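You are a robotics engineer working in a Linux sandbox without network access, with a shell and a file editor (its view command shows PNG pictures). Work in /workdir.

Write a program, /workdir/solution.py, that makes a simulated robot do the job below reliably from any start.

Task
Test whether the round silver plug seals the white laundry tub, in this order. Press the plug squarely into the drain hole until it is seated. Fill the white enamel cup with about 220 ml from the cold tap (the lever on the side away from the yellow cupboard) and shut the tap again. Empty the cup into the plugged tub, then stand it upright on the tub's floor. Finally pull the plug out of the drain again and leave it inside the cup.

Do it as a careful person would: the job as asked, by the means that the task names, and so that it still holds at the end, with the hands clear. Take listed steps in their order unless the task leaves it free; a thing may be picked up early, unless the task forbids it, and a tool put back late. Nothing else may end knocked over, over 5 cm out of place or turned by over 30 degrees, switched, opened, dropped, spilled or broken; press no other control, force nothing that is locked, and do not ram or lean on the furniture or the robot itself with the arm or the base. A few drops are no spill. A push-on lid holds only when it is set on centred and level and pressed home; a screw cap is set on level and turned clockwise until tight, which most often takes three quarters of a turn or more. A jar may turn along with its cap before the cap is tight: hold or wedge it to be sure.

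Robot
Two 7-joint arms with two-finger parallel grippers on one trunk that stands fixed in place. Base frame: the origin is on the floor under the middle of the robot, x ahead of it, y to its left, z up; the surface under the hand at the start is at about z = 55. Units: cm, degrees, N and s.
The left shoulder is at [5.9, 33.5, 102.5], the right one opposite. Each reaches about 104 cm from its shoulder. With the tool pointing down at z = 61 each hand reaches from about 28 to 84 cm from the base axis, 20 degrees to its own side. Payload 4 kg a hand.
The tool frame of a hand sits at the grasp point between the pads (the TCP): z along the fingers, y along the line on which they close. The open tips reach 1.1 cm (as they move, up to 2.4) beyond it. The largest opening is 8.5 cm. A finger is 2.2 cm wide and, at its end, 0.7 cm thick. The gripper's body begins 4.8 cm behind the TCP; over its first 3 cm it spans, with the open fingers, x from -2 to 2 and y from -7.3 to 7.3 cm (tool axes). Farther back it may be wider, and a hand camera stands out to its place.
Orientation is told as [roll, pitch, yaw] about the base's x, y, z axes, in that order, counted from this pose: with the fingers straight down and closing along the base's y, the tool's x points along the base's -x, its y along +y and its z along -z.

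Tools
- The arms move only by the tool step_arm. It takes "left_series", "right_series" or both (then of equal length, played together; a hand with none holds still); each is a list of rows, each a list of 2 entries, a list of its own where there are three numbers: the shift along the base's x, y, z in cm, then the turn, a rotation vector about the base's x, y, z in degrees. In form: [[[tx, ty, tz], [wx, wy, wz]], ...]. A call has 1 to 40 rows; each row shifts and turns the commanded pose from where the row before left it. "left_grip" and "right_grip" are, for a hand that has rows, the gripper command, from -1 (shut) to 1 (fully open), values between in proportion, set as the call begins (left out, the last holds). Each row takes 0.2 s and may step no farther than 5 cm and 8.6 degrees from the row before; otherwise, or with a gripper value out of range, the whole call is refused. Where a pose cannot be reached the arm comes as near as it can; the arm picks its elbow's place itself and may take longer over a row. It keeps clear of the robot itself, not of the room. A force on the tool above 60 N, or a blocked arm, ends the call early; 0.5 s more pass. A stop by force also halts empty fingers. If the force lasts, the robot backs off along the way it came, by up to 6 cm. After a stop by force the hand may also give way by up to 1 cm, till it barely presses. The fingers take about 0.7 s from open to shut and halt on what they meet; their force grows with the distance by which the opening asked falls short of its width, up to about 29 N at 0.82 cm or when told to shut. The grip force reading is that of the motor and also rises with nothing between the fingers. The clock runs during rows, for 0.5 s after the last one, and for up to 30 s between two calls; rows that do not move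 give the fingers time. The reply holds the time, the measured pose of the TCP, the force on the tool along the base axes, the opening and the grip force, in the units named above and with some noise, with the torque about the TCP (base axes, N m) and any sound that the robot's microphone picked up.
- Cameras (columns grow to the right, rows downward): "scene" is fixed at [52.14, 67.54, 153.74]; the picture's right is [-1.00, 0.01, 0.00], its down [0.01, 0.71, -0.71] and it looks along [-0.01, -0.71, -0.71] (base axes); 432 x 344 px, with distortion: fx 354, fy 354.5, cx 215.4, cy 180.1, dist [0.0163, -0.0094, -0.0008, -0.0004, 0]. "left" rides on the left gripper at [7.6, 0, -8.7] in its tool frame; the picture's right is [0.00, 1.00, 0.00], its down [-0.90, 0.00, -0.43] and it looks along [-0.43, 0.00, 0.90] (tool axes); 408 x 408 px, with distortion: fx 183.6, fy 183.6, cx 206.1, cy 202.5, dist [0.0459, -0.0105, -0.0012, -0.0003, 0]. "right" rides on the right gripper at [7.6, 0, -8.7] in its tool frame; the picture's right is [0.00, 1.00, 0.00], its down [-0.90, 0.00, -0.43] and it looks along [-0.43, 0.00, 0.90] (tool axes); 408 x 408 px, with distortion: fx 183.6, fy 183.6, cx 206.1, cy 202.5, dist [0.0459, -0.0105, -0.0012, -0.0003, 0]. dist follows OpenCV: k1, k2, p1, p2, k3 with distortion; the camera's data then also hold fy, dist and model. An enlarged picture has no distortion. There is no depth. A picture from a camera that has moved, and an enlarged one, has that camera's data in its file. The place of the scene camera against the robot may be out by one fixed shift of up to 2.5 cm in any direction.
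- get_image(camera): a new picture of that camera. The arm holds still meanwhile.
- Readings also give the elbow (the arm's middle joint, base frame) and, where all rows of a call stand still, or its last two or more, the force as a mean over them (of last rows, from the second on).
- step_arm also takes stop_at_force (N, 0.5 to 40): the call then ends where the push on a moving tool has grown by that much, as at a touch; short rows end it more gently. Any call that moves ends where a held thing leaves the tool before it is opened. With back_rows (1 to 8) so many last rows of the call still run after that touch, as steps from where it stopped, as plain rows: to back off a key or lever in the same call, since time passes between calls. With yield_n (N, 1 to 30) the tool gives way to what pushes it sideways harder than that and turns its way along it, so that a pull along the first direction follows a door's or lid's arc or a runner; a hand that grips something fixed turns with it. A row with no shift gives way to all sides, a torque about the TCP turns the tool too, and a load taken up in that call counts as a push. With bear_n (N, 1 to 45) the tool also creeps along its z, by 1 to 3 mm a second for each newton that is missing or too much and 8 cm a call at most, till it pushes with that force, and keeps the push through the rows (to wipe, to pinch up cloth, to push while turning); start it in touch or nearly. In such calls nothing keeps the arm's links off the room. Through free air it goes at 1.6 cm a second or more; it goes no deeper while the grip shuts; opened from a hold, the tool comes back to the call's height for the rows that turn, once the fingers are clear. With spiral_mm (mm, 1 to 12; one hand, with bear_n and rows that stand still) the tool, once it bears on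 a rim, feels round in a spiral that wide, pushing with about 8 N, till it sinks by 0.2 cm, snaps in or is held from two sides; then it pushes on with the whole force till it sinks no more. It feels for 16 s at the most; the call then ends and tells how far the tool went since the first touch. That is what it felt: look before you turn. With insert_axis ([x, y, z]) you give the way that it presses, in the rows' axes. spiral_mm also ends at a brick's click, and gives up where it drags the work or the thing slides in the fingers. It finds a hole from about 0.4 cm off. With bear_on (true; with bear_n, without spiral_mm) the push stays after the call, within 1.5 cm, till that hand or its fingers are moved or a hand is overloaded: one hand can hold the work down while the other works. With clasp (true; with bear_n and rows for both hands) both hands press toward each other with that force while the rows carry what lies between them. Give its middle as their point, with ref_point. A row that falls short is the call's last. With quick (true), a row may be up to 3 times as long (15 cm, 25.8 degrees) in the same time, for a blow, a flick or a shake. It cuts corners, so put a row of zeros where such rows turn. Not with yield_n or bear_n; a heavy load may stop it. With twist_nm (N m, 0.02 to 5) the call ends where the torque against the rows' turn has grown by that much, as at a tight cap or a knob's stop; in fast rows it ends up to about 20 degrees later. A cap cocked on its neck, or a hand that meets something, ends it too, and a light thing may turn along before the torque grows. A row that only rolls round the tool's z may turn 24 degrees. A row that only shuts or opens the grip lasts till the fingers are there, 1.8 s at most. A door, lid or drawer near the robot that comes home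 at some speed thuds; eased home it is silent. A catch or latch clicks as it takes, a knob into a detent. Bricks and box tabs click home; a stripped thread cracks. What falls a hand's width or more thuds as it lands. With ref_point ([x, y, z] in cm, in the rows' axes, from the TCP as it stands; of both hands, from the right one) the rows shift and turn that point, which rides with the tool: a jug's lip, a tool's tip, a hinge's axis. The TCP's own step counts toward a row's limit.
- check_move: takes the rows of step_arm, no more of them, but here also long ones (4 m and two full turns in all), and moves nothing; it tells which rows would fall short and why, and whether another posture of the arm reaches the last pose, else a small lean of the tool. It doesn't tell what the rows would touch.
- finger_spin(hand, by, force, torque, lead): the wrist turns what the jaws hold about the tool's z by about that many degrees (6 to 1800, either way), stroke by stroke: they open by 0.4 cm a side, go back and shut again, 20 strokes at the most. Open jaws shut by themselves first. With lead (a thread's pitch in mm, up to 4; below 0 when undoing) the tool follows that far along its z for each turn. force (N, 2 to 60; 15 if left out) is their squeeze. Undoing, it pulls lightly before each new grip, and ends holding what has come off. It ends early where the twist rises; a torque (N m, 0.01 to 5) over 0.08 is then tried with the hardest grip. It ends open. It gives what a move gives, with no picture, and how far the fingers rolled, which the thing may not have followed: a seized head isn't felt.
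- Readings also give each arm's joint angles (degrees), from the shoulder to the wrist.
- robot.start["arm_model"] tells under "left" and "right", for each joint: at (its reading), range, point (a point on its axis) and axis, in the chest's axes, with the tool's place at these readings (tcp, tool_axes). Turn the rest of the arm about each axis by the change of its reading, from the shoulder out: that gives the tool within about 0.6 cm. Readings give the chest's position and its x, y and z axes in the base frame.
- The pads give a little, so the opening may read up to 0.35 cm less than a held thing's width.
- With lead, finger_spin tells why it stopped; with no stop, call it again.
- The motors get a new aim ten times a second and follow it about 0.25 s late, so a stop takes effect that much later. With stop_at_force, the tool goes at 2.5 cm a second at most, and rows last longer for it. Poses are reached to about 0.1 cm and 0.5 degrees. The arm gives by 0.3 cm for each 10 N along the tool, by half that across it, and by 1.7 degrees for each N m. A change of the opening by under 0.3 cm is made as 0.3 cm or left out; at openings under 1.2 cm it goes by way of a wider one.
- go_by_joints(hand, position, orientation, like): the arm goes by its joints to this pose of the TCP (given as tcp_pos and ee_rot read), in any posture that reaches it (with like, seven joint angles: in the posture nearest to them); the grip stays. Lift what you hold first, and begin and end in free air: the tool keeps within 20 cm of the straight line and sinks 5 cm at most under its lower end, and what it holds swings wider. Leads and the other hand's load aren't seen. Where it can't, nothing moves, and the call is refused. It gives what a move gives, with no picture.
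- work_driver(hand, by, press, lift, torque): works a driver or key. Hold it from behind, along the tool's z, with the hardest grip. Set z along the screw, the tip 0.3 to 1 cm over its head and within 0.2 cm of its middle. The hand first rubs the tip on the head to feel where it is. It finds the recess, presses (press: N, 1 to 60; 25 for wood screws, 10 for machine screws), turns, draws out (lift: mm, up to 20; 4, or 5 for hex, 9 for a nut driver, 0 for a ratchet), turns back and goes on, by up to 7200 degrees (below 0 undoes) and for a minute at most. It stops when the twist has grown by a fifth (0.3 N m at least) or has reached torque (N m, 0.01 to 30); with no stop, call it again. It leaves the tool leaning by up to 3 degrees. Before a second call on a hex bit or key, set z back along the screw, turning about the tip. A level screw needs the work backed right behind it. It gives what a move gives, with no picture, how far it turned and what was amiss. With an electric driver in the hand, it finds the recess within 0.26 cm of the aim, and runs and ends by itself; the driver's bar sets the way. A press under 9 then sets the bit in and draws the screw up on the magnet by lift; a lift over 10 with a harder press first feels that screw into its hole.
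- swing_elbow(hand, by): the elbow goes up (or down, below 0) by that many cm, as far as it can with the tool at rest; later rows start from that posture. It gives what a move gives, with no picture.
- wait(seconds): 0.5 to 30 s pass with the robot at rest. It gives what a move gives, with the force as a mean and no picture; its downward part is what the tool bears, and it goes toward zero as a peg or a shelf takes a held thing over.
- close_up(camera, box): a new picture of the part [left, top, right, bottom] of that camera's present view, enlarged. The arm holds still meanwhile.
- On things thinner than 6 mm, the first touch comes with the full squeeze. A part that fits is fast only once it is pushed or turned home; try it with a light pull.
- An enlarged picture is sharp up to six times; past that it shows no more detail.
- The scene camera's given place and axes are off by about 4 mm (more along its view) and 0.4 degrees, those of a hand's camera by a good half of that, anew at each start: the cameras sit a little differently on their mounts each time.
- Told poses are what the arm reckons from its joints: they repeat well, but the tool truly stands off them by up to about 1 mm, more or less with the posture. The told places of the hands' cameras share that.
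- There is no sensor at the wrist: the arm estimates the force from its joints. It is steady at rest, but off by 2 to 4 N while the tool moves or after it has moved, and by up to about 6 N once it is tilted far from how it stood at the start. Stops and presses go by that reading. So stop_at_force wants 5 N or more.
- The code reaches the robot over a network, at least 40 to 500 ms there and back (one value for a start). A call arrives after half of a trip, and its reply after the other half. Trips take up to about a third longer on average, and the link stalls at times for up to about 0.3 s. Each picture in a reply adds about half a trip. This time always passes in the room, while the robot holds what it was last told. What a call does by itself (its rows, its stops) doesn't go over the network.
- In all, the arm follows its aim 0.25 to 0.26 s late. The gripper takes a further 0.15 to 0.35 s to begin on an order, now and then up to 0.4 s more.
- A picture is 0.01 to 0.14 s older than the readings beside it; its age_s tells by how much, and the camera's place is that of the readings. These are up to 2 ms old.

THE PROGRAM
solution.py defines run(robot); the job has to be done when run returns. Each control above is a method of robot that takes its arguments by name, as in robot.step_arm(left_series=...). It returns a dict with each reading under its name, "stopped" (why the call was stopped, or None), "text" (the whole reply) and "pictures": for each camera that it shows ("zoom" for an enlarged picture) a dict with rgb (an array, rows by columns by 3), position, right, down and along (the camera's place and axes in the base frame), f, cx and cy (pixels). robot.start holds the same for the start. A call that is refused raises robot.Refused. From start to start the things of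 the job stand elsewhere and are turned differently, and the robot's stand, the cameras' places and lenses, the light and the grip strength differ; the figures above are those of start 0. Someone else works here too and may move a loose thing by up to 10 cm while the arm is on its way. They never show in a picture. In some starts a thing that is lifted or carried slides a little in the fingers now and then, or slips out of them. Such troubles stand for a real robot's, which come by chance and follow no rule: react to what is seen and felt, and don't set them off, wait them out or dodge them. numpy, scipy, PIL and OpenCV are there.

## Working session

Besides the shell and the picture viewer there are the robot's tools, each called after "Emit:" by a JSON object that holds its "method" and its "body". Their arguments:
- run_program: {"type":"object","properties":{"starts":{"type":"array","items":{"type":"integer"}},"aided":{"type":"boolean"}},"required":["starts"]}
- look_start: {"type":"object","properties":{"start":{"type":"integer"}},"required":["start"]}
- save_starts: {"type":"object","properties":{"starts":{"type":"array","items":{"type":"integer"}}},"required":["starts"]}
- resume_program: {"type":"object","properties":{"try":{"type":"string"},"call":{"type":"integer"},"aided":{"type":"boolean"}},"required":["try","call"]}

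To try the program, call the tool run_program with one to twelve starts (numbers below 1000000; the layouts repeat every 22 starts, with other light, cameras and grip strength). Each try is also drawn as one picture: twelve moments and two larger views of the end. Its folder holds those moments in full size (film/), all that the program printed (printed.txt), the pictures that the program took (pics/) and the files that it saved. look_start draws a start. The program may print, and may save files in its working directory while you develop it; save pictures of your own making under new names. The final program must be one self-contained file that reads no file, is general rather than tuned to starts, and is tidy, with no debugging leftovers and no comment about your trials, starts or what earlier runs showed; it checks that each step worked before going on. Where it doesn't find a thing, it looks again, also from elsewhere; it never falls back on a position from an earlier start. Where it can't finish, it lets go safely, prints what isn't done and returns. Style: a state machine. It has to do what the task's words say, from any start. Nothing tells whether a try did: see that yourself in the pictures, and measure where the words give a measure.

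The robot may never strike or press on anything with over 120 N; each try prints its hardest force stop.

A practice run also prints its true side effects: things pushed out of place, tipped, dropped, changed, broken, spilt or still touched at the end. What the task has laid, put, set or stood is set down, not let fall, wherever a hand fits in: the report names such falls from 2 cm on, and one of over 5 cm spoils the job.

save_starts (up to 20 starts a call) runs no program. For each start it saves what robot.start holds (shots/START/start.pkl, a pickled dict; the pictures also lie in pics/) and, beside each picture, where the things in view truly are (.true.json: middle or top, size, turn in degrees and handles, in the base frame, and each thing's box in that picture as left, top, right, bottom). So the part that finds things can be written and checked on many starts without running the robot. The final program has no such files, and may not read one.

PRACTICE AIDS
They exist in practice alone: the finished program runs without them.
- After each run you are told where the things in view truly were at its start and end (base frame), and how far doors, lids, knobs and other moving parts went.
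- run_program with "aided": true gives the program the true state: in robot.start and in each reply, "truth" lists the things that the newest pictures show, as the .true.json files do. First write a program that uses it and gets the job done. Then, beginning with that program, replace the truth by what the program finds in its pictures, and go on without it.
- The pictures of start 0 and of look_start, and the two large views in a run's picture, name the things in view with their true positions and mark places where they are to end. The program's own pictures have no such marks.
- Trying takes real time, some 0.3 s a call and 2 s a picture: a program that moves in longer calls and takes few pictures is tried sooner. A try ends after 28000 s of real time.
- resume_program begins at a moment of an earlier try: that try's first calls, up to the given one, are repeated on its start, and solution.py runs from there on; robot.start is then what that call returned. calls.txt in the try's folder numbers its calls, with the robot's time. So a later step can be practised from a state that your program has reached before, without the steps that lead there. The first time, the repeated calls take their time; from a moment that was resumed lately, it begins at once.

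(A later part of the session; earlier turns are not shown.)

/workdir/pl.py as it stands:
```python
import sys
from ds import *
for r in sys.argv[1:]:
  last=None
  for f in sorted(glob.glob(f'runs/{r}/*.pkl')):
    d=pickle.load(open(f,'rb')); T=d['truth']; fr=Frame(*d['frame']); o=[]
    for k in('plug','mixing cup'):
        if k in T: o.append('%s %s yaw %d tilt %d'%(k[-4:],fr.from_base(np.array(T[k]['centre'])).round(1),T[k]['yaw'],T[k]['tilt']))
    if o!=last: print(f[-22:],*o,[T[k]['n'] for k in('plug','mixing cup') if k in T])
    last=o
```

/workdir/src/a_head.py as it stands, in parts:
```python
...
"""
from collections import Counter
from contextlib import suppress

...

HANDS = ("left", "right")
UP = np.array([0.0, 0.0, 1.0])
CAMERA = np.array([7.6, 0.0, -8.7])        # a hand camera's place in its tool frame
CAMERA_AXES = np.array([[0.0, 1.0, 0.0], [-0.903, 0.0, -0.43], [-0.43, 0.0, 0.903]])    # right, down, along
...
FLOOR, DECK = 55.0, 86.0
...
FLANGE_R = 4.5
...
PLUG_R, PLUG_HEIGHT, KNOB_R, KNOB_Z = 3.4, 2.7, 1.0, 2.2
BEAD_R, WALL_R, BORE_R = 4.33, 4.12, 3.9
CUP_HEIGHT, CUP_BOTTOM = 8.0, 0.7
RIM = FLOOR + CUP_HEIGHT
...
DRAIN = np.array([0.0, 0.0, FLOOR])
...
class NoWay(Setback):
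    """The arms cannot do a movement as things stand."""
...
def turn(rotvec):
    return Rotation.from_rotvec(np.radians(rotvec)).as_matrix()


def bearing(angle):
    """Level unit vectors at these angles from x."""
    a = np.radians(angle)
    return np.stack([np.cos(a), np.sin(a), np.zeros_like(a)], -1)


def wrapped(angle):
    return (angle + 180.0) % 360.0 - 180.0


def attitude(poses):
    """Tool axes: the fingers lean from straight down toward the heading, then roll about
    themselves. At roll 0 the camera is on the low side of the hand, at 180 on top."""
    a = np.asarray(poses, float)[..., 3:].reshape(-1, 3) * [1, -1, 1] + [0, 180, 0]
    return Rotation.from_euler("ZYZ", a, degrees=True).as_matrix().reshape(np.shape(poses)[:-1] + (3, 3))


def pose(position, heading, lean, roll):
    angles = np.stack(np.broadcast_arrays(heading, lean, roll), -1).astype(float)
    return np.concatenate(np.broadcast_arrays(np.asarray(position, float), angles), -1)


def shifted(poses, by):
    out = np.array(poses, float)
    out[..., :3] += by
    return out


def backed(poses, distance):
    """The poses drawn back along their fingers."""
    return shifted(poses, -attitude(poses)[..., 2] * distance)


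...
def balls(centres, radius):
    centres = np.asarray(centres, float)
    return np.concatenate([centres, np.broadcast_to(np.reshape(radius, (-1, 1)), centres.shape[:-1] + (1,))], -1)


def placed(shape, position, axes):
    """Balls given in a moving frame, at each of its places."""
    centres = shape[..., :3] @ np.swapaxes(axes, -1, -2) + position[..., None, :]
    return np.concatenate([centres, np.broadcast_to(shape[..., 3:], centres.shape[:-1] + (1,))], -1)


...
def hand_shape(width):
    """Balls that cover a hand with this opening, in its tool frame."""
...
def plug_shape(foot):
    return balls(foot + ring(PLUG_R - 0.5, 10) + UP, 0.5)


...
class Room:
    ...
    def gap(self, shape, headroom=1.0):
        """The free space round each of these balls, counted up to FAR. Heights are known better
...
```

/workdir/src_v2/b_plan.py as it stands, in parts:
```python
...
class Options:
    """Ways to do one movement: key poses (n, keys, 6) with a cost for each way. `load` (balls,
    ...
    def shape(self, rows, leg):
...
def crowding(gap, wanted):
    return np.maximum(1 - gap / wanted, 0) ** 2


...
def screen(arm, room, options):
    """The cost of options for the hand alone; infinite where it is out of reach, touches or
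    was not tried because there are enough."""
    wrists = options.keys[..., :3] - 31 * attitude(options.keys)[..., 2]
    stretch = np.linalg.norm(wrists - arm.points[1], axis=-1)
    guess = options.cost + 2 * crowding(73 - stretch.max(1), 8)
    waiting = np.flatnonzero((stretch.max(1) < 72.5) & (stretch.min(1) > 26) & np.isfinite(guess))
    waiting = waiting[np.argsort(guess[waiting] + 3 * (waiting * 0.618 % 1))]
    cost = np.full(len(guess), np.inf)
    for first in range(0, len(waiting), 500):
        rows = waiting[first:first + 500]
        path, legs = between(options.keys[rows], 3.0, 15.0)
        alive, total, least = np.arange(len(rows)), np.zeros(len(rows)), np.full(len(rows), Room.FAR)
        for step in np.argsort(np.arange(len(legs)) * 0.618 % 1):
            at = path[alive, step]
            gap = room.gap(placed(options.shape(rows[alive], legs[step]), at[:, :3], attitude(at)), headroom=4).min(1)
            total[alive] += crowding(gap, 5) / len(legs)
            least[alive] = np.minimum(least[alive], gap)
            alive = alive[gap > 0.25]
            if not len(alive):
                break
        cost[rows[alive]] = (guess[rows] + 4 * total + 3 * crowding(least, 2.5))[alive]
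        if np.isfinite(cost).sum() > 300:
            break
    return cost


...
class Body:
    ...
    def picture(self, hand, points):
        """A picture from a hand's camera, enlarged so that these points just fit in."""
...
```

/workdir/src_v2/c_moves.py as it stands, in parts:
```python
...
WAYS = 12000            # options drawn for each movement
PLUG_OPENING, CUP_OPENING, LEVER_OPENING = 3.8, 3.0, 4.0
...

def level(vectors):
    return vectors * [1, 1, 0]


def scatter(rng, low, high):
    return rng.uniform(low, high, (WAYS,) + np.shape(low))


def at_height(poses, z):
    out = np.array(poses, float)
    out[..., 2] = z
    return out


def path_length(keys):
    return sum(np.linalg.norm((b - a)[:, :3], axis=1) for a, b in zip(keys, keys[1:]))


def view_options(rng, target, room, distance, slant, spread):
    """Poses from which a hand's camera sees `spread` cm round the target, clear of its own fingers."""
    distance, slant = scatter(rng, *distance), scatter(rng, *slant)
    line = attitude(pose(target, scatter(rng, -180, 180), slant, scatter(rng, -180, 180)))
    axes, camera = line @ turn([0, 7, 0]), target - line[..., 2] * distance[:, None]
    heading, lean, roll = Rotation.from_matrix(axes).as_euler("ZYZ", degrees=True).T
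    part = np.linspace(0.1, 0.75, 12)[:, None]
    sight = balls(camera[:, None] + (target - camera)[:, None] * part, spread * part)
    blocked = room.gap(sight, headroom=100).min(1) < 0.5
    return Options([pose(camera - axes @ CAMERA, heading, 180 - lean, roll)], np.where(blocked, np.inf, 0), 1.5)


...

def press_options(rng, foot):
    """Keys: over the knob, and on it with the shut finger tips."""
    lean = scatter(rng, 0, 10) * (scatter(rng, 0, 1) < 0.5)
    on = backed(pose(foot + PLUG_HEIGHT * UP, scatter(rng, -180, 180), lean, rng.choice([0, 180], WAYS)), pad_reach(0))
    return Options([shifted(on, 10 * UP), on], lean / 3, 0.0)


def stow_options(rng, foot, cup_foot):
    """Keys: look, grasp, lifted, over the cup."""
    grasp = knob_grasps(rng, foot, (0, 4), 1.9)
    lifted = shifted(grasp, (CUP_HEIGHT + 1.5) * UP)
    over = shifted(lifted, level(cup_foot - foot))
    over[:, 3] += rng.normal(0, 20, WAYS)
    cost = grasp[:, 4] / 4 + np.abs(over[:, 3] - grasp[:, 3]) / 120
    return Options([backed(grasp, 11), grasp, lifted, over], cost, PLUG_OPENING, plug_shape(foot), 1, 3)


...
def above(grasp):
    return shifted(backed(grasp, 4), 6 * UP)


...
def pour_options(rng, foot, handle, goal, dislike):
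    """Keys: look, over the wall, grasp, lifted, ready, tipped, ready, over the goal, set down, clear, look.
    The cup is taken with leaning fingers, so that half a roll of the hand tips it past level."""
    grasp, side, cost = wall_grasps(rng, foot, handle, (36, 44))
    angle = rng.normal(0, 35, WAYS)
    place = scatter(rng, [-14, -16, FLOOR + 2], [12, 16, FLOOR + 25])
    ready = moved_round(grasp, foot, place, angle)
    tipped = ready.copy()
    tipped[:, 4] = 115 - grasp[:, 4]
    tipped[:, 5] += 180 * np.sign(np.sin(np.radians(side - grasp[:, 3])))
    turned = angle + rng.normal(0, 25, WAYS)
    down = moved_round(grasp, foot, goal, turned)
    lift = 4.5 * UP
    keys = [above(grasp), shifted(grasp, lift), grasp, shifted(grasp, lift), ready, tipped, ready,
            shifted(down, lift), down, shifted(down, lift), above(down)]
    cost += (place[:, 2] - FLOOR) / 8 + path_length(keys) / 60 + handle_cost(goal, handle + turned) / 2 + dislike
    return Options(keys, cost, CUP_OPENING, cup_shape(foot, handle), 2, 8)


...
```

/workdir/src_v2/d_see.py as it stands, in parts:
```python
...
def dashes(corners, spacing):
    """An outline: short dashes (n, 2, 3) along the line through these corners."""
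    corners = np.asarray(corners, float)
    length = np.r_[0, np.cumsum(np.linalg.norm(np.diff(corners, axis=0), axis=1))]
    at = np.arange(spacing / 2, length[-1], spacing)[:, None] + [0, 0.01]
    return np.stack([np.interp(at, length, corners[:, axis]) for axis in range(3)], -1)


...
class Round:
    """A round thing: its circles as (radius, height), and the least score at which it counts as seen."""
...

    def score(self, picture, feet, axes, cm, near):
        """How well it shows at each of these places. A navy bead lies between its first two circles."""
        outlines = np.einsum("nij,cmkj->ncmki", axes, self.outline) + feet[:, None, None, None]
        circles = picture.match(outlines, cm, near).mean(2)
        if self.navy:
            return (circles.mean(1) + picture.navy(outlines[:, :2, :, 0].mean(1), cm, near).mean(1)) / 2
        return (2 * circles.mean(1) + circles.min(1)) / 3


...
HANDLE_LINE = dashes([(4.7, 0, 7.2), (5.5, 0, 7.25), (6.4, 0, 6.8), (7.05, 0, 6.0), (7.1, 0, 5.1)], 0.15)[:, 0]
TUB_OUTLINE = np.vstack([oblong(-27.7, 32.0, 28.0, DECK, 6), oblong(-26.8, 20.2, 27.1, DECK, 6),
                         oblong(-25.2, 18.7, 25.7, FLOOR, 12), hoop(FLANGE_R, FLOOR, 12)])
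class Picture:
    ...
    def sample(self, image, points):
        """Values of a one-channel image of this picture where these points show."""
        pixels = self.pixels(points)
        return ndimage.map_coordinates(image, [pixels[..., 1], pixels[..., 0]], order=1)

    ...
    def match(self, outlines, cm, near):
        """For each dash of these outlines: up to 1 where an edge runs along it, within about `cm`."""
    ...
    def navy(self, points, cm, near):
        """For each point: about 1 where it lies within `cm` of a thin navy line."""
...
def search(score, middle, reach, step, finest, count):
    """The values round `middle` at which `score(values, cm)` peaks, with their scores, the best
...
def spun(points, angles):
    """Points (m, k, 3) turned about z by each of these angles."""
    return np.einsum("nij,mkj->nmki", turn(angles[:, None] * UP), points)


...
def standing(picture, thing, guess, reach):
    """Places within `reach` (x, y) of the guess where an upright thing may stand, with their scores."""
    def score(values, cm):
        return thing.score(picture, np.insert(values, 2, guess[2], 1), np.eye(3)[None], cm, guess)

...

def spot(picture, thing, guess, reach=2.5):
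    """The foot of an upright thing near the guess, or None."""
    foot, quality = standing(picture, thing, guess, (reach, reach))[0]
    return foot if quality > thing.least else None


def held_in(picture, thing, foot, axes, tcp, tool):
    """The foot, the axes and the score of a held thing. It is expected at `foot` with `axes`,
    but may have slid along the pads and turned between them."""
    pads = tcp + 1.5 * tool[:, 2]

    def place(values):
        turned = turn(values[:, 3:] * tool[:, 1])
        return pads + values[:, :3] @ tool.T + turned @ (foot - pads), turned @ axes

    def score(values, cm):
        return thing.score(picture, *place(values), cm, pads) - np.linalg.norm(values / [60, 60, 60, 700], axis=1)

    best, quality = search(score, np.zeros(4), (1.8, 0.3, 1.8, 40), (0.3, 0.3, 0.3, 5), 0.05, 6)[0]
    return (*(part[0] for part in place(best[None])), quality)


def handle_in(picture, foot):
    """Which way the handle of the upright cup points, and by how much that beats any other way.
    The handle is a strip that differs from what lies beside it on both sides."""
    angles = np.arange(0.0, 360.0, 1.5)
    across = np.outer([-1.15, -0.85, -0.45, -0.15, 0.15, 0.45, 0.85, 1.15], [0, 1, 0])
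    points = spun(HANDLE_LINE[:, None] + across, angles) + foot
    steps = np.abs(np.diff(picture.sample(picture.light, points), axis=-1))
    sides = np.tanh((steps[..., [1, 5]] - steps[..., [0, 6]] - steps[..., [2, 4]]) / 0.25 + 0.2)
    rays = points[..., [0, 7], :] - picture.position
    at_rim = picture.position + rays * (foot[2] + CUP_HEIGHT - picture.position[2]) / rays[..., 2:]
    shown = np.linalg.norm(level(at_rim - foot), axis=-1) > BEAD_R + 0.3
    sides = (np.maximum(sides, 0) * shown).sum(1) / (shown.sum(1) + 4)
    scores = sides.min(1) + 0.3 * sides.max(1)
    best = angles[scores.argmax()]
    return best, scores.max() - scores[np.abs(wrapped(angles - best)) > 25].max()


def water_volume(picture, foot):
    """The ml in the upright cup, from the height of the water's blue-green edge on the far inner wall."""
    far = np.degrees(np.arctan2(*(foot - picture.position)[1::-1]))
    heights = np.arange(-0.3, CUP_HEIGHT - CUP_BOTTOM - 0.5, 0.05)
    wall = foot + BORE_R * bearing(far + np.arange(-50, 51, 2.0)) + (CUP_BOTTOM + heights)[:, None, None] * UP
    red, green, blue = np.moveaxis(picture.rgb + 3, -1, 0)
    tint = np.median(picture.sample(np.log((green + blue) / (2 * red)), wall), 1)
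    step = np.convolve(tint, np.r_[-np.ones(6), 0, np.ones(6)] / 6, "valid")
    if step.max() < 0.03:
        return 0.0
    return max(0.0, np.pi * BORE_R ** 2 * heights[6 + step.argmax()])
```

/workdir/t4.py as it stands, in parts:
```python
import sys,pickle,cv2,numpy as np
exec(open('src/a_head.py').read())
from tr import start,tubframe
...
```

```bash
cd /workdir && ls runs | tail -30 && cut -c1-220 runs/020_start5/log.txt | head -230
```

```text
005_start3
006_start3
007_start3
008_start3
009_start3
010_start3
011_start3
012_start13
013_start3
014_start3
015_start3
016_start18
017_start1
018_start3
019_start10
019_start16
019_start21
019_start6
020_start0
020_start10
020_start13
020_start16
020_start2
020_start20
020_start21
020_start4
020_start5
020_start7
020_start8
020_start9
STATE find_tub t0 #0
  tub [51.25 -0.09  0.11] 0.85
  frame err [0.05 0.09] 0.11
STATE survey t0 #0
   #3 t14 r [-18.71 -18.65 118.85] F [-0.8 -0.2 -0.2] w 1.48   
  engage take_view right #4 cpu 0.7 key [ -4.12  -7.24 101.18  75.86   8.48 120.94] q [ 30.  22.   2.  87.  -8.  66. 110.]
  tub [ 0.   -0.06 -0.13] 1.20
  spot drain #7 [-0.06  0.08 55.  ] q 0.82 OK err [-0.1  -0.02  0.  ] tilt 0 
  frame err [0.1  0.02] -0.02
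STATE place_plug t17 #7
  engage take_view right #8 cpu 0.3 key [ -4.93  -6.03 104.05  68.31   7.17 109.47] q [ 32.  20.   2.  83.  -5.  71. 110.]
  SEEK cup #9 [-18.25 -19.39  55.  ] q 0.29 no err [-0.21  0.08  0.  ] tilt 0 
  spot cup #10 [-18.16 -19.43  55.  ] q 0.86 OK err [-0.12  0.04  0.  ] tilt 0 
  handle 80 margin 0.22 err -2
  engage take_view right #12 cpu 0.4 key [  8.2   10.28 110.87   4.03  33.58 116.99] q [49. 35.  0. 55. 25. 67. 13.]
  SEEK plug #13 [29.11 16.45 86.  ] q 0.37 OK err [-0.08  0.12  0.  ] tilt 0 
  spot plug #14 [29.18 16.39 86.  ] q 0.49 OK err [-0.02  0.06  0.  ] tilt 0 
   #19 t44 l [-29.26  37.64 112.45] F [ 1.4  0.2 -0.7] w 3.84   
  engage move_plug left #23 cpu 2.8 key [28.6  16.39 89.69 -0.28 21.1   0.  ] q [  1.  50. -39.  50.  40.  70. 148.]
  spot plug #24 [29.5  16.24 86.  ] q 0.29 OK err [ 0.3  -0.09  0.  ] tilt 0 
   #25 t61 l [28.97 16.25 89.66] F [1.7 0.8 0.5] w 3.84 {'stop_at_force': 10}  
   #26 t63 l [28.96 16.27 89.7 ] F [1.6 1.6 1.2] w 2.0   
   #27 t65 l [28.84 16.23 90.51] F [ 1.   1.2 -0.8] w 2.0   
   #28 t68 l [22.17 16.36 92.63] F [1.2 1.5 0.3] w 2.0   
   #29 t71 l [ 1.37  5.8  92.51] F [ 1.9  0.5 -0.1] w 2.0   
   #30 t74 l [ 0.85  4.56 73.34] F [ 0.2  1.4 -0.2] w 2.0   
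   #31 t76 l [-0.62 -0.   63.66] F [-0.9 -0.7 -1.5] w 2.0   
  held plug #32 [-0.11  0.49 59.32] slid [ 0.22  0.04 -0.64] tilt 11 (was 0) q 0.30 err [ 0.38  0.18 -0.68] true tilt 0
   #33 t78 l [-0.78  0.09 63.68] F [ 1.1 -1.3 -1.8] w 2.0   
   #34 t82 l [-0.75  0.06 58.67] F [0.3 0.4 0.6] w 2.0 {'stop_at_force': 6} stopped in row 18 (left hand): the force on the tool changed by as much as was asked; the  
   #35 t84 l [-0.75  0.06 58.67] F [0.2 0.2 0. ] w 3.88   
   #36 t85 l [-0.77  0.09 59.05] F [ 1.   0.6 -0.8] w 3.88   
   #37 t88 l [-2.73 -3.35 69.34] F [-0.9  0.5 -1. ] w 3.88   
  spot plug #38 [-0.52  0.41 55.  ] q 0.32 OK err [0.07 0.09 0.  ] tilt 0 
STATE place_plug t88 #38
STATE press_plug t88 #38
   #39 t91 l [-2.72 -3.36 69.37] F [-0.7  0.5 -1.1] w 0.0   
  engage press_plug left #40 cpu 0.8 key [ -0.52   0.41  60.09 -79.52   0.   180.  ] q [ 28.  58. -14.  83.  18.  41.  30.]
  spot plug #41 [-0.67  0.58 55.  ] q 0.48 OK err [-0.08  0.26  0.  ] tilt 0 
  spot drain #41 [ 0.3   0.17 55.  ] q 0.56 OK err [0.2  0.16 0.  ] tilt 0 
STATE place_plug t93 #41
   #42 t98 l [-0.54  0.4  70.06] F [-0.1 -0.6  0.1] w 3.8   
  engage move_plug left #44 cpu 3.0 key [ -0.81   0.45  58.79  41.3    6.62 180.  ] q [ 49.  57.  14.  86.  -8.  37. -76.]
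  spot plug #45 [-0.97  0.31 55.  ] q 0.38 OK err [-0.37 -0.    0.  ] tilt 0 
   #46 t111 l [-1.07  0.19 58.74] F [0.3 0.2 1.2] w 3.8 {'stop_at_force': 10}  
   #47 t113 l [-1.09  0.17 58.76] F [ 0.7 -0.3  1.1] w 2.08   
   #48 t114 l [-1.08  0.2  59.44] F [ 1.1  1.4 -2.1] w 2.08   
   #49 t115 l [-1.14  0.26 61.47] F [ 1.5 -0.9  0.1] w 2.08   
   #50 t116 l [-0.79  0.44 61.54] F [ 0.5 -1.5 -2.2] w 2.08   
   #51 t118 l [-0.2  -0.14 63.81] F [ 0.4  0.4 -1.3] w 2.08   
   #52 t119 l [-0.1  -0.18 63.75] F [-0.1  0.5  0.3] w 2.08   
  held plug #53 [ 0.01  0.21 60.64] slid [-0.03  0.24  0.65] tilt 0 (was 0) q 0.54 err [-0.2  -0.01  0.74] true tilt 0
  spot drain #53 [-0.33 -0.33 55.  ] q 0.35 OK err [-0.44 -0.34  0.  ] tilt 0 
   #54 t120 l [-0.48 -0.64 63.7 ] F [0.8 1.6 0.4] w 2.08   
   #55 t125 l [-0.46 -0.61 58.79] F [-0.2  0.1  0.8] w 2.08 {'stop_at_force': 6} stopped in row 19 (left hand): the force on the tool changed by as much as was asked; the  
   #56 t127 l [-0.46 -0.61 58.79] F [ 0.1 -0.2  0.3] w 3.84   
   #57 t128 l [-0.48 -0.62 59.18] F [ 0.7  0.6 -0.1] w 3.84   
   #58 t131 l [-1.5  -1.45 70.09] F [ 0.4 -0.2  0.4] w 3.84   
  spot plug #59 [-0.4  -0.29 55.  ] q 0.41 OK err [-0.3  -0.01  0.  ] tilt 0 
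STATE place_plug t131 #59
STATE press_plug t131 #59
   #60 t133 l [-1.49 -1.45 70.05] F [ 0.3 -0.4  0.5] w 0.0   
  engage press_plug left #61 cpu 0.8 key [ -0.4   -0.29  60.09  56.51   0.   180.  ] q [ 44.  58.  13.  82. -16.  42. -81.]
  spot plug #62 [-0.34 -0.4  55.  ] q 0.36 OK err [-0.24 -0.12  0.  ] tilt 0 
  spot drain #62 [-0.33 -0.32 55.  ] q 0.68 OK err [-0.43 -0.34  0.  ] tilt 0 
   #63 t139 l [-0.38 -0.55 61.21] F [ 0.3 -0.4  0.2] w 0.0 {'stop_at_force': 10}  
   #64 t141 l [-0.42 -0.43 60.1 ] F [0.9 0.3 0.1] w 0.0 {'stop_at_force': 6} stopped in row 7 (left hand): the force on the tool changed by as much as was asked; the c 
   #65 t144 l [-0.44 -0.42 60.09] F [-3.  3. 35.] w 0.0 {'bear_n': 35, 'yield_n': 5}  
   #66 t146 l [-1.01  0.04 61.03] F [ 0.4 -0.2  0. ] w 0.0   
   #67 t148 l [-0.45 -0.27 70.1 ] F [ 0.4  0.2 -0.2] w 0.0   
  spot plug #68 [-0.4  -0.35 55.  ] q 0.37 OK err [-0.31 -0.07  0.  ] tilt 0 
  spot drain #68 [-0.33 -0.32 55.  ] q 0.71 OK err [-0.44 -0.34  0.  ] tilt 0 
STATE place_cup t148 #68
   #73 t161 r [-29.74 -36.92 111.34] F [ 0.2 -0.1 -1.2] w 3.0   
  engage move_cup right #76 cpu 3.6 key [ -14.4   -20.07   67.14 -103.96   16.19    0.  ] q [ 29.  46.  -6. 116.  28.  34.  17.]
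  spot cup #77 [-18.22 -19.38  55.  ] q 0.85 OK err [-0.18  0.09  0.  ] tilt 0 
   #78 t176 r [-14.5  -20.09  62.57] F [ 0.5  0.2 -0.1] w 2.96 {'stop_at_force': 10}  
   #79 t178 r [-14.59 -20.12  62.68] F [-0.5 -0.3  3.2] w 0.84   
  held cup #80 [-18.51 -19.44  55.05] slid [-0.28 -0.06  0.05] tilt 0 (was 0) q 0.53 err [-0.09  0.13  0.05] true tilt 1
   #81 t180 r [-14.33 -20.03  67.12] F [-1.  -0.6 -2.7] w 0.68   
   #82 t184 r [-5.64 -6.98 67.09] F [-1.8 -1.5 -2.4] w 0.68   
   #83 t188 r [ 5.7  -1.32 67.26] F [-0.3  0.2 -3.5] w 0.68   
  held cup #84 [ 9.62  0.75 58.55] slid [ 0.3   0.73 -1.03] tilt 2 (was 1) q 0.42 err [ 0.56  0.82 -0.15] true tilt 6
   #85 t190 r [ 5.17 -2.09 67.26] F [-0.1  0.2 -4.4] w 0.68   
   #86 t194 r [ 5.27 -2.01 63.23] F [ 1.3 -0.4 -3.2] w 0.68 {'stop_at_force': 6} stopped in row 16 (right hand): the force on the tool changed by as much as was asked; the 
   #87 t195 r [ 5.17 -2.04 63.25] F [ 1.1 -0.2 -2.9] w 2.96   
   #88 t196 r [ 5.17 -2.04 63.67] F [-1.   1.1 -1.9] w 2.96   
   #89 t199 r [ 5.46 -3.15 73.5 ] F [ 0.2 -0.6 -2.9] w 2.96   
  spot cup #90 [ 8.36 -0.85 55.  ] q 0.92 OK err [-0.03 -0.08  0.  ] tilt 0 
STATE place_cup t199 #90
  engage move_cup right #91 cpu 2.2 key [ 4.55 -1.01 67.16 87.5  18.17  0.  ] q [ 28.  55.   8.  88. -42.  36. -82.]
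  spot cup #92 [ 8.4  -0.87 55.  ] q 0.91 OK err [ 0.02 -0.1   0.  ] tilt 0 
   #93 t208 r [ 4.63 -1.09 62.63] F [ 0.4  0.3 -0.6] w 2.92 {'stop_at_force': 10}  
   #94 t210 r [ 4.57 -0.99 62.76] F [-0.2 -0.   2.5] w 0.84   
  held cup #95 [ 8.45 -0.94 55.06] slid [ 0.05 -0.07  0.06] tilt 0 (was 0) q 0.44 err [ 0.04 -0.18  0.16] true tilt 1
   #96 t212 r [ 4.57 -1.07 66.39] F [ 0.6 -0.9 -4.4] w 0.8   
   #97 t214 r [ 5.11 -2.53 66.47] F [-0.4 -0.3 -2.7] w 0.76   
   #98 t215 r [ 5.61 -1.35 66.4 ] F [-0.7 -0.9 -4.5] w 0.76   
  held cup #99 [ 9.61  0.72 57.79] slid [ 0.34  0.77 -0.9 ] tilt 2 (was 0) q 0.41 err [ 0.6   0.78 -0.01] true tilt 5
   #100 t217 r [ 5.31 -2.06 66.56] F [-1.4 -1.1 -2.8] w 0.76   
   #101 t220 r [ 5.25 -1.99 63.25] F [ 0.7  0.7 -1.4] w 0.76 {'stop_at_force': 6} stopped in row 13 (right hand): the force on the tool changed by as much as was asked; the 
   #102 t222 r [ 5.25 -2.   63.25] F [ 0.4  0.5 -1.5] w 3.0   
   #103 t223 r [ 5.26 -2.01 63.63] F [-1.1 -1.3 -2.6] w 3.0   
   #104 t226 r [ 5.6  -3.28 73.51] F [-0.1  0.1 -0.4] w 3.0   
  spot cup #105 [ 8.42 -0.82 55.  ] q 0.91 OK err [ 0.05 -0.03  0.  ] tilt 0 
STATE place_cup t226 #105
  engage move_cup right #107 cpu 2.3 key [  8.17   2.98  67.18  -1.73  20.01 180.  ] q [ 50.  57.  15.  85.   3.  25. -47.]
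  spot cup #108 [ 8.37 -0.78 55.  ] q 0.81 OK err [0.   0.01 0.  ] tilt 0 
   #109 t238 r [ 8.1   2.98 62.65] F [ 0.5 -0.8 -1.2] w 3.0 {'stop_at_force': 10}  
   #110 t240 r [ 8.15  2.98 62.71] F [-0.5 -0.6  1.4] w 0.84   
  held cup #111 [ 8.36 -0.74 55.03] slid [-0.01  0.04  0.03] tilt 0 (was 0) q 0.64 err [-0.01  0.05  0.03] true tilt 0
   #112 t242 r [ 8.08  3.01 67.27] F [ 0.4 -0.8 -2.2] w 0.76   
   #113 t244 r [ 6.25  6.89 67.17] F [ 1.2 -2.1 -2.2] w 0.76   
   #114 t246 r [ 8.74  3.85 67.32] F [-1.5 -1.2 -1.7] w 0.76   
  held cup #115 [ 9.06 -0.11 58.76] slid [-0.14 -0.32 -0.86] tilt 0 (was 0) q 0.53 err [-0.08 -0.41  0.26] true tilt 6
   #116 t248 r [ 8.85  3.83 67.27] F [-0.8 -1.4 -1.5] w 0.76   
   #117 t252 r [ 8.87  3.85 63.27] F [ 0.3 -1.3 -0.3] w 0.76 {'stop_at_force': 6} stopped in row 17 (right hand): the force on the tool changed by as much as was asked; the 
   #118 t254 r [ 8.81  3.83 63.26] F [1.2 0.1 0.2] w 3.0   
   #119 t255 r [ 8.82  3.81 63.59] F [-0.8 -1.5  1.2] w 3.0   
   #120 t257 r [ 7.45  3.73 73.35] F [ 0.9 -0.3 -1. ] w 3.0   
  spot cup #121 [ 9.17  0.33 55.  ] q 0.79 OK err [0.04 0.02 0.  ] tilt 0 
STATE place_cup t257 #121
STATE fill_cup t257 #121
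   #122 t260 r [ 7.48  3.74 73.33] F [ 0.7 -0.4 -0.9] w 4.0   
  engage fill_cup right #125 cpu 0.8 key [ 26.2   -7.4   97.79  11.2   74.25 180.  ] q [ 42.  37.  20. 117. -15. -45.  -5.]
   #126 t269 l [-29.28  37.59 112.43] F [ 0.9 -0.9  1.1] w 1.48   
  engage fill_cup left #128 cpu 0.2 key [  0.82  18.4   92.77 -70.17  35.7   53.58] q [ -1.  25.   3. 111. -53.  47. -14.]
  spot cup #129 [ 9.12  0.12 55.  ] q 0.74 OK err [-0.01 -0.19  0.  ] tilt 0 
  water 0 t 273.9 taps [-0.0, 0.0, 0.0]
   #130 t278 r [26.1  -7.53 97.69] F [ 0.9 -2.5  0.9] w 4.0 {'stop_at_force': 10}  
   #131 t280 r [26.14 -7.41 97.75] F [ 1.3 -1.   0.2] w 1.52   
   #132 t281 r [25.43 -7.42 97.57] F [ 6.2 -0.7  1.2] w 1.52   
  spot cup #134 [ 9.07  0.12 55.  ] q 0.74 OK err [-0.06 -0.19  0.  ] tilt 0 
  water 5 t 289.1 taps [6.4, 0.0, 0.0]
   #135 t290 r [25.31 -7.42 97.52] F [ 4.3 -2.8  1.2] w 1.52   
  spot cup #137 [ 9.1   0.11 55.  ] q 0.73 OK err [-0.03 -0.2   0.  ] tilt 0 
  water 36 t 298.9 taps [7.4, 0.0, 0.0]
  spot cup #139 [ 9.11  0.12 55.  ] q 0.74 OK err [-0.03 -0.19  0.  ] tilt 0 
  water 67 t 308.0 taps [7.5, 0.0, 0.0]
  spot cup #141 [ 9.06  0.12 55.  ] q 0.73 OK err [-0.07 -0.19  0.  ] tilt 0 
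  water 98 t 316.9 taps [7.6, 0.0, 0.0]
  spot cup #143 [ 9.1   0.11 55.  ] q 0.73 OK err [-0.04 -0.2   0.  ] tilt 0 
  water 129 t 326.0 taps [7.7, 0.0, 0.0]
  spot cup #145 [ 9.12  0.12 55.  ] q 0.72 OK err [-0.01 -0.19  0.  ] tilt 0 
  water 162 t 335.0 taps [7.7, 0.0, 0.0]
  spot cup #147 [ 9.07  0.11 55.  ] q 0.72 OK err [-0.06 -0.19  0.  ] tilt 0 
  water 194 t 343.8 taps [7.8, 0.0, 0.0]
  spot cup #149 [ 9.07  0.12 55.  ] q 0.72 OK err [-0.06 -0.19  0.  ] tilt 0 
  water 208 t 347.8 taps [7.8, 0.0, 0.0]
  spot cup #151 [ 9.07  0.12 55.  ] q 0.72 OK err [-0.06 -0.19  0.  ] tilt 0 
  water 215 t 349.3 taps [7.9, 0.0, 0.0]
   #152 t351 r [25.93 -7.4  97.74] F [-3.9 -2.7  1.6] w 1.48   
   #153 t354 r [26.21 -7.44 97.75] F [-15.9  -4.8   3.5] w 1.52 {'bear_n': 16}  
  spot cup #154 [ 9.08  0.14 55.  ] q 0.76 OK err [-0.06 -0.17  0.  ] tilt 0 
  water 222 t 354.2 taps [-0.0, 0.0, 0.0]
  spot cup #156 [ 9.08  0.14 55.  ] q 0.76 OK err [-0.06 -0.17  0.  ] tilt 0 
  water 222 t 359.2 taps [-0.0, 0.0, 0.0]
   #157 t362 r [26.21 -7.45 97.73] F [ 0.5 -1.2  0.5] w 4.04   
   #158 t365 r [ 19.44  -8.93 100.05] F [-0.6 -1.4 -1.1] w 4.04   
STATE empty_cup t365 #158
   #161 t376 r [ 19.4   -8.89 100.03] F [ 0.3 -3.5  0.6] w 3.0   
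  engage empty_cup right #164 cpu 5.2 key [ 6.1   2.39 67.23 43.21 37.18  0.  ] q [ 53.  59.  34. 113.  47. -39. 129.]
  spot cup #165 [ 9.23  0.24 55.  ] q 0.85 OK err [ 0.09 -0.07  0.  ] tilt 0 
   #166 t391 r [ 6.2   2.6  62.81] F [-0.3 -0.8  0.1] w 3.0 {'stop_at_force': 10}  
   #167 t393 r [ 6.2   2.6  62.85] F [ 0.2 -0.4  0.8] w 0.96   
  held cup #168 [ 9.3   0.12 55.06] slid [ 0.08 -0.11  0.06] tilt 0 (was 0) q 0.47 err [ 0.15 -0.11  0.06] true tilt 0
   #169 t395 r [ 6.26  2.43 67.17] F [-0.2 -0.1 -4.6] w 0.84   
   #170 t400 r [-10.36  12.7   69.35] F [ 1.2  1.4 -5.4] w 0.84   
   #171 t409 r [-10.37  12.78  69.43] F [-1.4  0.9 -3.1] w 0.84   
   #172 t417 r [-10.38  12.74  69.43] F [-0.   0.8 -3.2] w 0.88   
  held cup #174 [-17.93  18.13  75.12] slid [-0.97  0.33  2.93] tilt 135 (was 115) q 0.31 err [-1.33  3.62  4.32] true tilt 113
   #175 t429 r [-10.4   12.78  69.43] F [-0.7  1.1 -2.2] w 0.84   
   #176 t431 r [-10.35  12.7   69.47] F [-1.7  0.8 -2.7] w 0.84   
   #177 t433 r [-7.06  9.91 67.05] F [-1.6 -0.3 -3.8] w 0.84   
  held cup #178 [-3.64 12.88 57.18] slid [-0.75  0.26 -0.19] tilt 20 (was 20) q 0.31 err [ 1.92 -0.16 -0.72] true tilt 6
   #179 t435 r [-8.88 10.27 67.31] F [-1.2  0.2 -4. ] w 0.84   
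   #180 t437 r [-8.86 10.2  65.13] F [-0.   0.4 -2.5] w 0.84 {'stop_at_force': 6}  
   #181 t439 r [-8.86 10.21 65.14] F [ 0.2  1.2 -1.3] w 3.08   
   #182 t440 r [-8.84 10.23 65.59] F [-1.6  0.7 -2.6] w 3.08   
   #183 t443 r [-6.88  8.8  74.73] F [-1.6  1.3 -1. ] w 3.08   
  spot cup #184 [-8.11 13.85 55.  ] q 0.40 OK err [0.29 0.12 0.  ] tilt 0 
STATE stow_plug t443 #184
   #185 t447 r [-6.89  8.81 74.72] F [-1.5  1.3 -1.1] w 3.8   
  engage stow_plug right #187 cpu 1.8 key [ -0.42  -0.34  59.1  -31.38   0.59 180.  ] q [ 53.  60.  29.  84. 144. -45. 138.]
  spot plug #188 [-0.13 -0.97 55.  ] q 0.33 OK err [ 2.77 -9.28  0.  ] tilt 0 
   #189 t456 r [-0.22 -0.93 58.91] F [-1.6 -0.2 -1.5] w 3.8 {'stop_at_force': 10}  
   #190 t458 r [-0.22 -0.92 58.93] F [-1.6 -0.  -1.6] w 0.0   
   #191 t460 r [-0.22 -0.92 58.93] F [-1.5 -0.  -1.6] w 3.8   
SETBACK stow_plug the fingers missed the plug #191
STATE recover t460 #191
   #192 t465 r [-0.22 -0.92 68.  ] F [ 0.1  0.6 -1.8] w 3.8 {'stop_at_force': 15}  
STATE stow_plug t465 #192
  engage take_view left #199 cpu 0.6 key [ -6.22  10.94  98.25 -77.86  13.95 125.87] q [  6.  18. -20. 100.  -6.  55.   2.]
  SEEK plug #200 [-2.84  8.5  55.  ] q 0.40 OK err [0.06 0.18 0.  ] tilt 0 
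  spot plug #201 [-2.95  8.44 55.  ] q 0.51 OK err [-0.05  0.13  0.  ] tilt 0 
   #202 t485 l [-6.22 10.94 98.25] F [1.2 0.2 0.9] w 3.8   
  engage stow_plug left #204 cpu 1.8 key [ -2.95   8.45  59.1  -40.78   0.07 180.  ] q [ 22.  53. -12.  98.  19.  31.  -5.]
  spot plug #205 [-2.92  8.6  55.  ] q 0.32 OK err [-0.02  0.28  0.  ] tilt 0 
   #206 t494 l [-2.95  8.57 59.08] F [0.1 0.7 0.7] w 3.8 {'stop_at_force': 10}  
   #207 t496 l [-2.93  8.61 59.1 ] F [ 1.3 -0.4  2.1] w 2.04   
   #208 t498 l [-2.97  8.56 68.63] F [1.3 0.8 0.2] w 2.04   
   #209 t501 l [-8.09 13.83 68.57] F [ 0.6 -1.4 -1.2] w 2.04   
  held plug #210 [-7.83 13.92 65.42] slid [0.24 0.11 0.95] tilt 6 (was 0) q 0.37 err [0.07 0.21 0.92] true tilt 0
  spot cup #210 [-8.53 13.94 55.  ] q 0.36 OK err [-0.   0.2  0. ] tilt 0 
   #211 t503 l [-8.82 13.91 68.64] F [ 1.2  0.9 -1.1] w 2.04   
   #212 t509 l [-8.74 13.9  60.9 ] F [-0.7  1.1 -0.7] w 2.04 {'stop_at_force': 6} stopped in row 27 (left hand): the force on the tool changed by as much as was asked; the  
   #213 t510 l [-8.81 13.85 60.99] F [0.9 0.4 1.7] w 2.96   
   #214 t514 l [-8.8  13.89 72.88] F [ 1.4  1.1 -1.7] w 3.04   
  spot cup #215 [-8.52 14.03 55.  ] q 0.57 OK err [0.08 0.4  0.  ] tilt 0 
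  spot plug #215 [-8.58 13.94 55.35] q 0.32 OK err [ 0.02  0.23 -0.05] tilt 0 
STATE stow_plug t514 #215
STATE clear_hands t514 #215
```

```bash
cd /workdir && python3 - <<'EOF'
import re
def sub(path, old, new):
    s=open(path).read()
    assert s.count(old)==1, (path, old[:60], s.count(old))
    open(path,'w').write(s.replace(old,new))

# ---- head
sub('src/a_head.py','from collections import Counter\n','from collections import Counter, deque\n')
sub('src/a_head.py','''HANDS = ("left", "right")
''','''HANDS = ("left", "right")
CLEARANCE = 0.25                           # the least free space that a planned hand keeps
''')
sub('src/b_plan.py','alive = alive[gap > 0.25]','alive = alive[gap > CLEARANCE]')

# ---- moves
s=open('src/c_moves.py').read()
a=s.index('def view_options'); b=s.index('def press_options')
s=s[:a]+'''def view_options(rng, room, target, distances, slants, spread, earlier=()):
    """Poses from which a hand's camera sees `spread` cm round the target, clear of its own fingers
    and, if it can be done, well away from the `earlier` places of a camera."""
    distance, slant = scatter(rng, *distances), scatter(rng, *slants)
    line = attitude(pose(target, scatter(rng, -180, 180), slant, scatter(rng, -180, 180)))
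    axes, camera = line @ turn([0, 7, 0]), target - line[..., 2] * distance[:, None]
    heading, lean, roll = Rotation.from_matrix(axes).as_euler("ZYZ", degrees=True).T
    part = np.linspace(0.12, 1, 12)[:, None] * (distance / (distance + 1.25 * spread))[:, None, None]
    sight = balls(camera[:, None] + (target - camera)[:, None] * part, spread * part[..., 0])
    cost = (distance - distances[0]) / 12 + sum(8 * crowding(np.linalg.norm(camera - place, axis=1), 20) for place in earlier)
    cost[room.gap(sight, headroom=100).min(1) < 0.5] = np.inf
    return Options([pose(camera - axes @ CAMERA, heading, 180 - lean, roll)], cost, 1.5)


def knob_grasps(rng, room, foot, leans, depth):
    """Grasps on the plug's knob at which the open hand is clear of the room."""
    heading, lean, roll = scatter(rng, -180, 180), scatter(rng, *leans), rng.choice([0, 180], WAYS)
    height = KNOB_Z - scatter(rng, 0, 0.3) * (lean > 55)
    grasp = backed(pose(foot + height[:, None] * UP, heading, lean, roll), depth)
    free = room.gap(placed(hand_shape(PLUG_OPENING), grasp[:, :3], attitude(grasp)), headroom=4).min(1) > CLEARANCE
    if not free.any():
        raise NoWay("there is no room for the fingers at the plug")
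    return rng.choice(grasp[free], WAYS)


def view_slant(poses):
    """How far from straight down a hand's camera looks at what lies ahead of the fingers."""
    return np.abs(poses[:, 4] + 22 * np.cos(np.radians(poses[:, 5])))


def plug_options(rng, room, foot, goal, leans):
    """Keys: look, grasp, lifted, drawn out, two on the way, over the goal, set down, look."""
    grasp, lift = knob_grasps(rng, room, foot, leans, 1.6), scatter(rng, 0.1, 1.0)
    lifted = shifted(grasp, lift[:, None] * UP)
    down = shifted(grasp, goal - foot)
    down[:, 3] += rng.normal(0, 50, WAYS).clip(-110, 110)
    over = shifted(down, 5 * UP)
    rise, drawn = rng.choice([0, 0.3, 2, 10], WAYS), scatter(rng, 0, 7) * (foot[2] > RIM)
    out = shifted(lifted, rise[:, None] * UP - bearing(grasp[:, 3]) * drawn[:, None])
    high, low = (0.7 * grasp + 0.3 * down), (0.2 * grasp + 0.8 * down)
    if foot[2] > down[0, 2] + 10:
        high[:, :3] = np.c_[scatter(rng, [0, -17], [12, 17]), out[:, 2]]
        low[:, :3] = high[:, :3] * [0.5, 0.8, 0] + scatter(rng, FLOOR + 12, FLOOR + 20)[:, None] * UP
    else:
        high, low = out, at_height(over, np.maximum(out[:, 2], over[:, 2]))
    keys = [backed(grasp, 11), grasp, lifted, out, high, low, over, down, backed(down, 11)]
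    cost = (grasp[:, 4] / 35) ** 2 + (view_slant(grasp) / 60) ** 2 + path_length(keys) / 40
    cost += np.abs(down[:, 3] - grasp[:, 3]) / 120 + (rise < 1) + 4 * crowding(lift, 0.8)
    return Options(keys, cost, PLUG_OPENING, plug_shape(foot), 1, 7)


'''+s[b:]
open('src/c_moves.py','w').write(s)
sub('src/c_moves.py','''def stow_options(rng, foot, cup_foot):''','''def stow_options(rng, room, foot, cup_foot):''')
sub('src/c_moves.py','knob_grasps(rng, foot, (0, 4), 1.9)','knob_grasps(rng, room, foot, (0, 4), 1.9)')
sub('src/c_moves.py','''            shifted(down, lift), down, shifted(down, lift), above(down)]
    cost += (place''','''            shifted(down, 6.5 * UP), down, shifted(down, lift), above(down)]
    cost += (place''')
sub('src/a_head.py','np.broadcast_to(np.reshape(radius, (-1, 1)), centres.shape[:-1] + (1,))','np.broadcast_to(radius, centres.shape[:-1])[..., None]')

# ---- seeing
s=open('src/d_see.py').read()
a=s.index('    def score(self, picture, feet'); b=s.index('TUB_OUTLINE =')
s=s[:a]+'''    def score(self, picture, feet, cm, near):
        """How well it shows, upright, at each of these places. A navy bead lies between its circles."""
        outlines = self.outline + feet[:, None, None, None]
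        circles = picture.match(outlines, cm, near).mean(2)
        if self.navy:
            return (circles.mean(1) + picture.navy(outlines[..., 0, :].mean(1), cm, near).mean(1)) / 2
        return (2 * circles.mean(1) + circles.min(1)) / 3


FLANGE = Round("drain", [(FLANGE_R, 0.0)], 0.3)
OPEN_DRAIN = Round("drain", [(2.05, 0.08), (3.05, 0.0), (FLANGE_R, 0.0)], 0.48)
PLUG = Round("plug", [(PLUG_R, 0.3), (2.72, 0.62), (0.95, 2.3)], 0.24)
CUP = Round("cup", [(BEAD_R - 0.18, CUP_HEIGHT - 0.15), (BEAD_R + 0.09, CUP_HEIGHT - 0.05)], 0.35, navy=True)
HANDLE_LINE = dashes([(4.7, 0, 7.2), (5.5, 0, 7.25), (6.4, 0, 6.8), (7.05, 0, 6.0), (7.1, 0, 5.1)], 0.15)
'''+s[b:]
a=s.index('def spot('); b=s.index('def water_volume')
s=s[:a]+'''def spot(picture, thing, guess, reach=2.5):
    """The foot of an upright thing near the guess, or None. An open drain is not taken for the plug."""
    foot, quality = standing(picture, thing, guess, (reach, reach))[0]
    if quality < thing.least:
        return None
    if thing is PLUG and apart(foot, DRAIN) < 3 and spot(picture, OPEN_DRAIN, DRAIN, 1.0) is not None:
        return None
    return foot


def held_plug_in(picture, foot):
    """The foot of the held plug: it is expected at `foot`, but may have slid in the fingers."""
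    def score(slides, cm):
        unlikely = np.linalg.norm(slides / [10, 10, 12], axis=1) + 0.3 * np.maximum(slides[:, 2], 0)
        return PLUG.score(picture, foot + slides, cm, foot) - unlikely

    slide, quality = search(score, -0.6 * UP, (1.2, 1.2, 1.2), (0.2, 0.2, 0.3), 0.05, 6)[0]
    return foot + slide if quality > 0.6 * PLUG.least else foot


def handle_in(picture, foot):
    """Which way the handle of the upright cup points, and by how much that beats any other way.
    The handle is a white strip with an edge along both sides."""
    angles = np.arange(0.0, 360.0, 1.5)
    left, middle, right = (spun(HANDLE_LINE + [0, y, 0], angles) + foot for y in (0.63, 0, -0.63))
    rays = middle[:, :, 0] - picture.position
    at_rim = picture.position + rays * (foot[2] + CUP_HEIGHT - picture.position[2]) / rays[..., 2:]
    shown = np.linalg.norm(level(at_rim - foot), axis=-1) > BEAD_R + 0.3
    light = picture.sample(picture.light, middle[:, :, 0])
    weight = shown * np.clip((light / np.median(light) - 0.8) / 0.17, 0, 1) / (shown.sum(1, keepdims=True) + 4)
    sides = np.array([(np.maximum(picture.match(side, 0.12, foot), 0) * weight).sum(1) for side in (left, right)])
    scores = sides.min(0) + 0.3 * sides.max(0)
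    best = angles[scores.argmax()]
    return best, scores.max() - scores[np.abs(wrapped(angles - best)) > 25].max()


'''+s[b:]
open('src/d_see.py','w').write(s)
sub('src/d_see.py','np.insert(values, 2, guess[2], 1), np.eye(3)[None], cm, guess)','np.insert(values, 2, guess[2], 1), cm, guess)')
sub('src/c_moves.py','''def level(vectors):
    return vectors * [1, 1, 0]


''','')
sub('src/a_head.py','''def wrapped(angle):''','''def level(vectors):
    return vectors * [1, 1, 0]


def apart(a, b):
    return float(np.linalg.norm(level(a - b)))


def wrapped(angle):''')
EOF
grep -n "balls(" src/*.py | cut -c1-170; python3 pl.py 020_start5 | tail -40 | cut -c1-160
```

```text
src/a_head.py:116:def balls(centres, radius):
src/a_head.py:144:    return balls(foot + ring(PLUG_R - 0.5, 10) + UP, 0.5)
src/a_head.py:148:    body = [balls(foot + ring(BEAD_R - 1.5, 8) + z * UP, 1.7) for z in (2.3, 6.6)]
src/a_head.py:149:    return np.vstack(body + [balls([foot + 5.8 * bearing(handle) + 5.0 * UP], 2.0)])
src/a_head.py:268:        return balls(centres, [6, 6, 6.5, 7.5, 6.5, 5.5, 5, 5, 6]), tcp, tool
src/a_head.py:271:        return balls(self.points[1] - np.outer([0, 8, 16, 24], UP), 6.5)
src/c_moves.py:32:    sight = balls(camera[:, None] + (target - camera)[:, None] * part, spread * part[..., 0])
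src/e_job.py:60:    def plug_balls(self):
src/e_job.py:61:        return [] if self.plug is None else [plug_shape(self.plug), balls([self.plug + 1.7 * UP], 1.2)]
src/e_job.py:63:    def cup_balls(self):
src/e_job.py:67:        return self.plug_balls() + self.cup_balls()
src/e_job.py:207:        hand, keys = body.engage(plug_options(self.rng, self.plug, goals, leans), self.cup_balls(), self.plug_balls())
src/e_job.py:220:        hand, keys = self.body.engage(options, self.plug_balls(), self.cup_balls())
src/e_job.py:349:        hand, keys = body.engage(press_options(self.rng, self.plug), self.cup_balls(), self.plug_balls())
src/e_job.py:404:        hand, keys = body.engage(options, self.plug_balls(), self.cup_balls())
src/e_job.py:427:            hand, keys = body.engage(stow_options(self.rng, self.plug, self.cup), self.cup_balls(), self.plug_balls())
art5/007_spotdrain.pkl plug [29.2 16.3 87.3] yaw 75 tilt 0  cup [-17.9 -17.8  59. ] yaw 81 tilt 0 [7, 7]
start5/009_seekcup.pkl plug [29.2 16.3 87.3] yaw 75 tilt 0  cup [-17.8 -17.9  59. ] yaw 81 tilt 0 [9, 9]
tart5/032_heldplug.pkl plug [-0.5  0.3 61.3] yaw 135 tilt 0  cup [-17.8 -17.9  59. ] yaw 81 tilt 0 [32, 32]
tart5/038_spotplug.pkl plug [-0.6  0.3 56.3] yaw 136 tilt 0  cup [-17.8 -17.9  59. ] yaw 81 tilt 0 [38, 38]
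tart5/053_heldplug.pkl plug [ 0.2  0.2 61.3] yaw 134 tilt 0  cup [-17.8 -17.9  59. ] yaw 81 tilt 0 [53, 53]
tart5/059_spotplug.pkl plug [-0.1 -0.3 56.3] yaw 135 tilt 0  cup [-17.8 -17.9  59. ] yaw 81 tilt 0 [59, 59]
start5/080_heldcup.pkl plug [-0.1 -0.3 56.3] yaw 135 tilt 0  cup [-18.2 -18.   59.1] yaw 82 tilt 1 [80, 80]
start5/084_heldcup.pkl plug [-0.1 -0.3 56.3] yaw 135 tilt 0  cup [ 9.6 -1.6 63.3] yaw -70 tilt 6 [84, 84]
start5/090_spotcup.pkl plug [-0.1 -0.3 56.3] yaw 135 tilt 0  cup [ 8.9 -2.3 59. ] yaw -71 tilt 0 [90, 90]
start5/095_heldcup.pkl plug [-0.1 -0.3 56.3] yaw 135 tilt 0  cup [ 8.9 -2.3 59. ] yaw -72 tilt 1 [95, 95]
start5/099_heldcup.pkl plug [-0.1 -0.3 56.3] yaw 135 tilt 0  cup [ 9.9 -1.4 62.4] yaw -56 tilt 5 [99, 99]
start5/105_spotcup.pkl plug [-3.   8.5 56.3] yaw 133 tilt 0  cup [ 9.3 -2.1 59. ] yaw -54 tilt 0 [105, 105]
start5/115_heldcup.pkl plug [-3.   8.5 56.3] yaw 133 tilt 0  cup [10.1 -1.  63.2] yaw -53 tilt 6 [115, 115]
start5/121_spotcup.pkl plug [-3.   8.5 56.3] yaw 133 tilt 0  cup [10.2 -0.9 59. ] yaw -48 tilt 0 [121, 121]
start5/168_heldcup.pkl plug [-3.   8.5 56.3] yaw 133 tilt 0  cup [10.2 -1.  59. ] yaw -49 tilt 0 [168, 168]
start5/174_heldcup.pkl plug [-3.   8.5 56.3] yaw 133 tilt 0  cup [-16.6  14.5  70.8] yaw -160 tilt 113 [174, 174]
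start5/178_heldcup.pkl plug [-3.   8.5 56.3] yaw 133 tilt 0  cup [-4.6 14.3 62.7] yaw 53 tilt 6 [178, 178]
start5/184_spotcup.pkl plug [-2.9  8.3 56.3] yaw 133 tilt 0  cup [-7.6 15.1 59. ] yaw 60 tilt 0 [184, 184]
tart5/210_heldplug.pkl plug [-7.9 13.7 65.9] yaw 137 tilt 0  cup [-7.7 15.1 59. ] yaw 59 tilt 0 [210, 210]
start5/215_spotcup.pkl plug [-8.6 13.7 56.7] yaw 145 tilt 0  cup [-7.8 15.  59. ] yaw 60 tilt 0 [215, 215]
```

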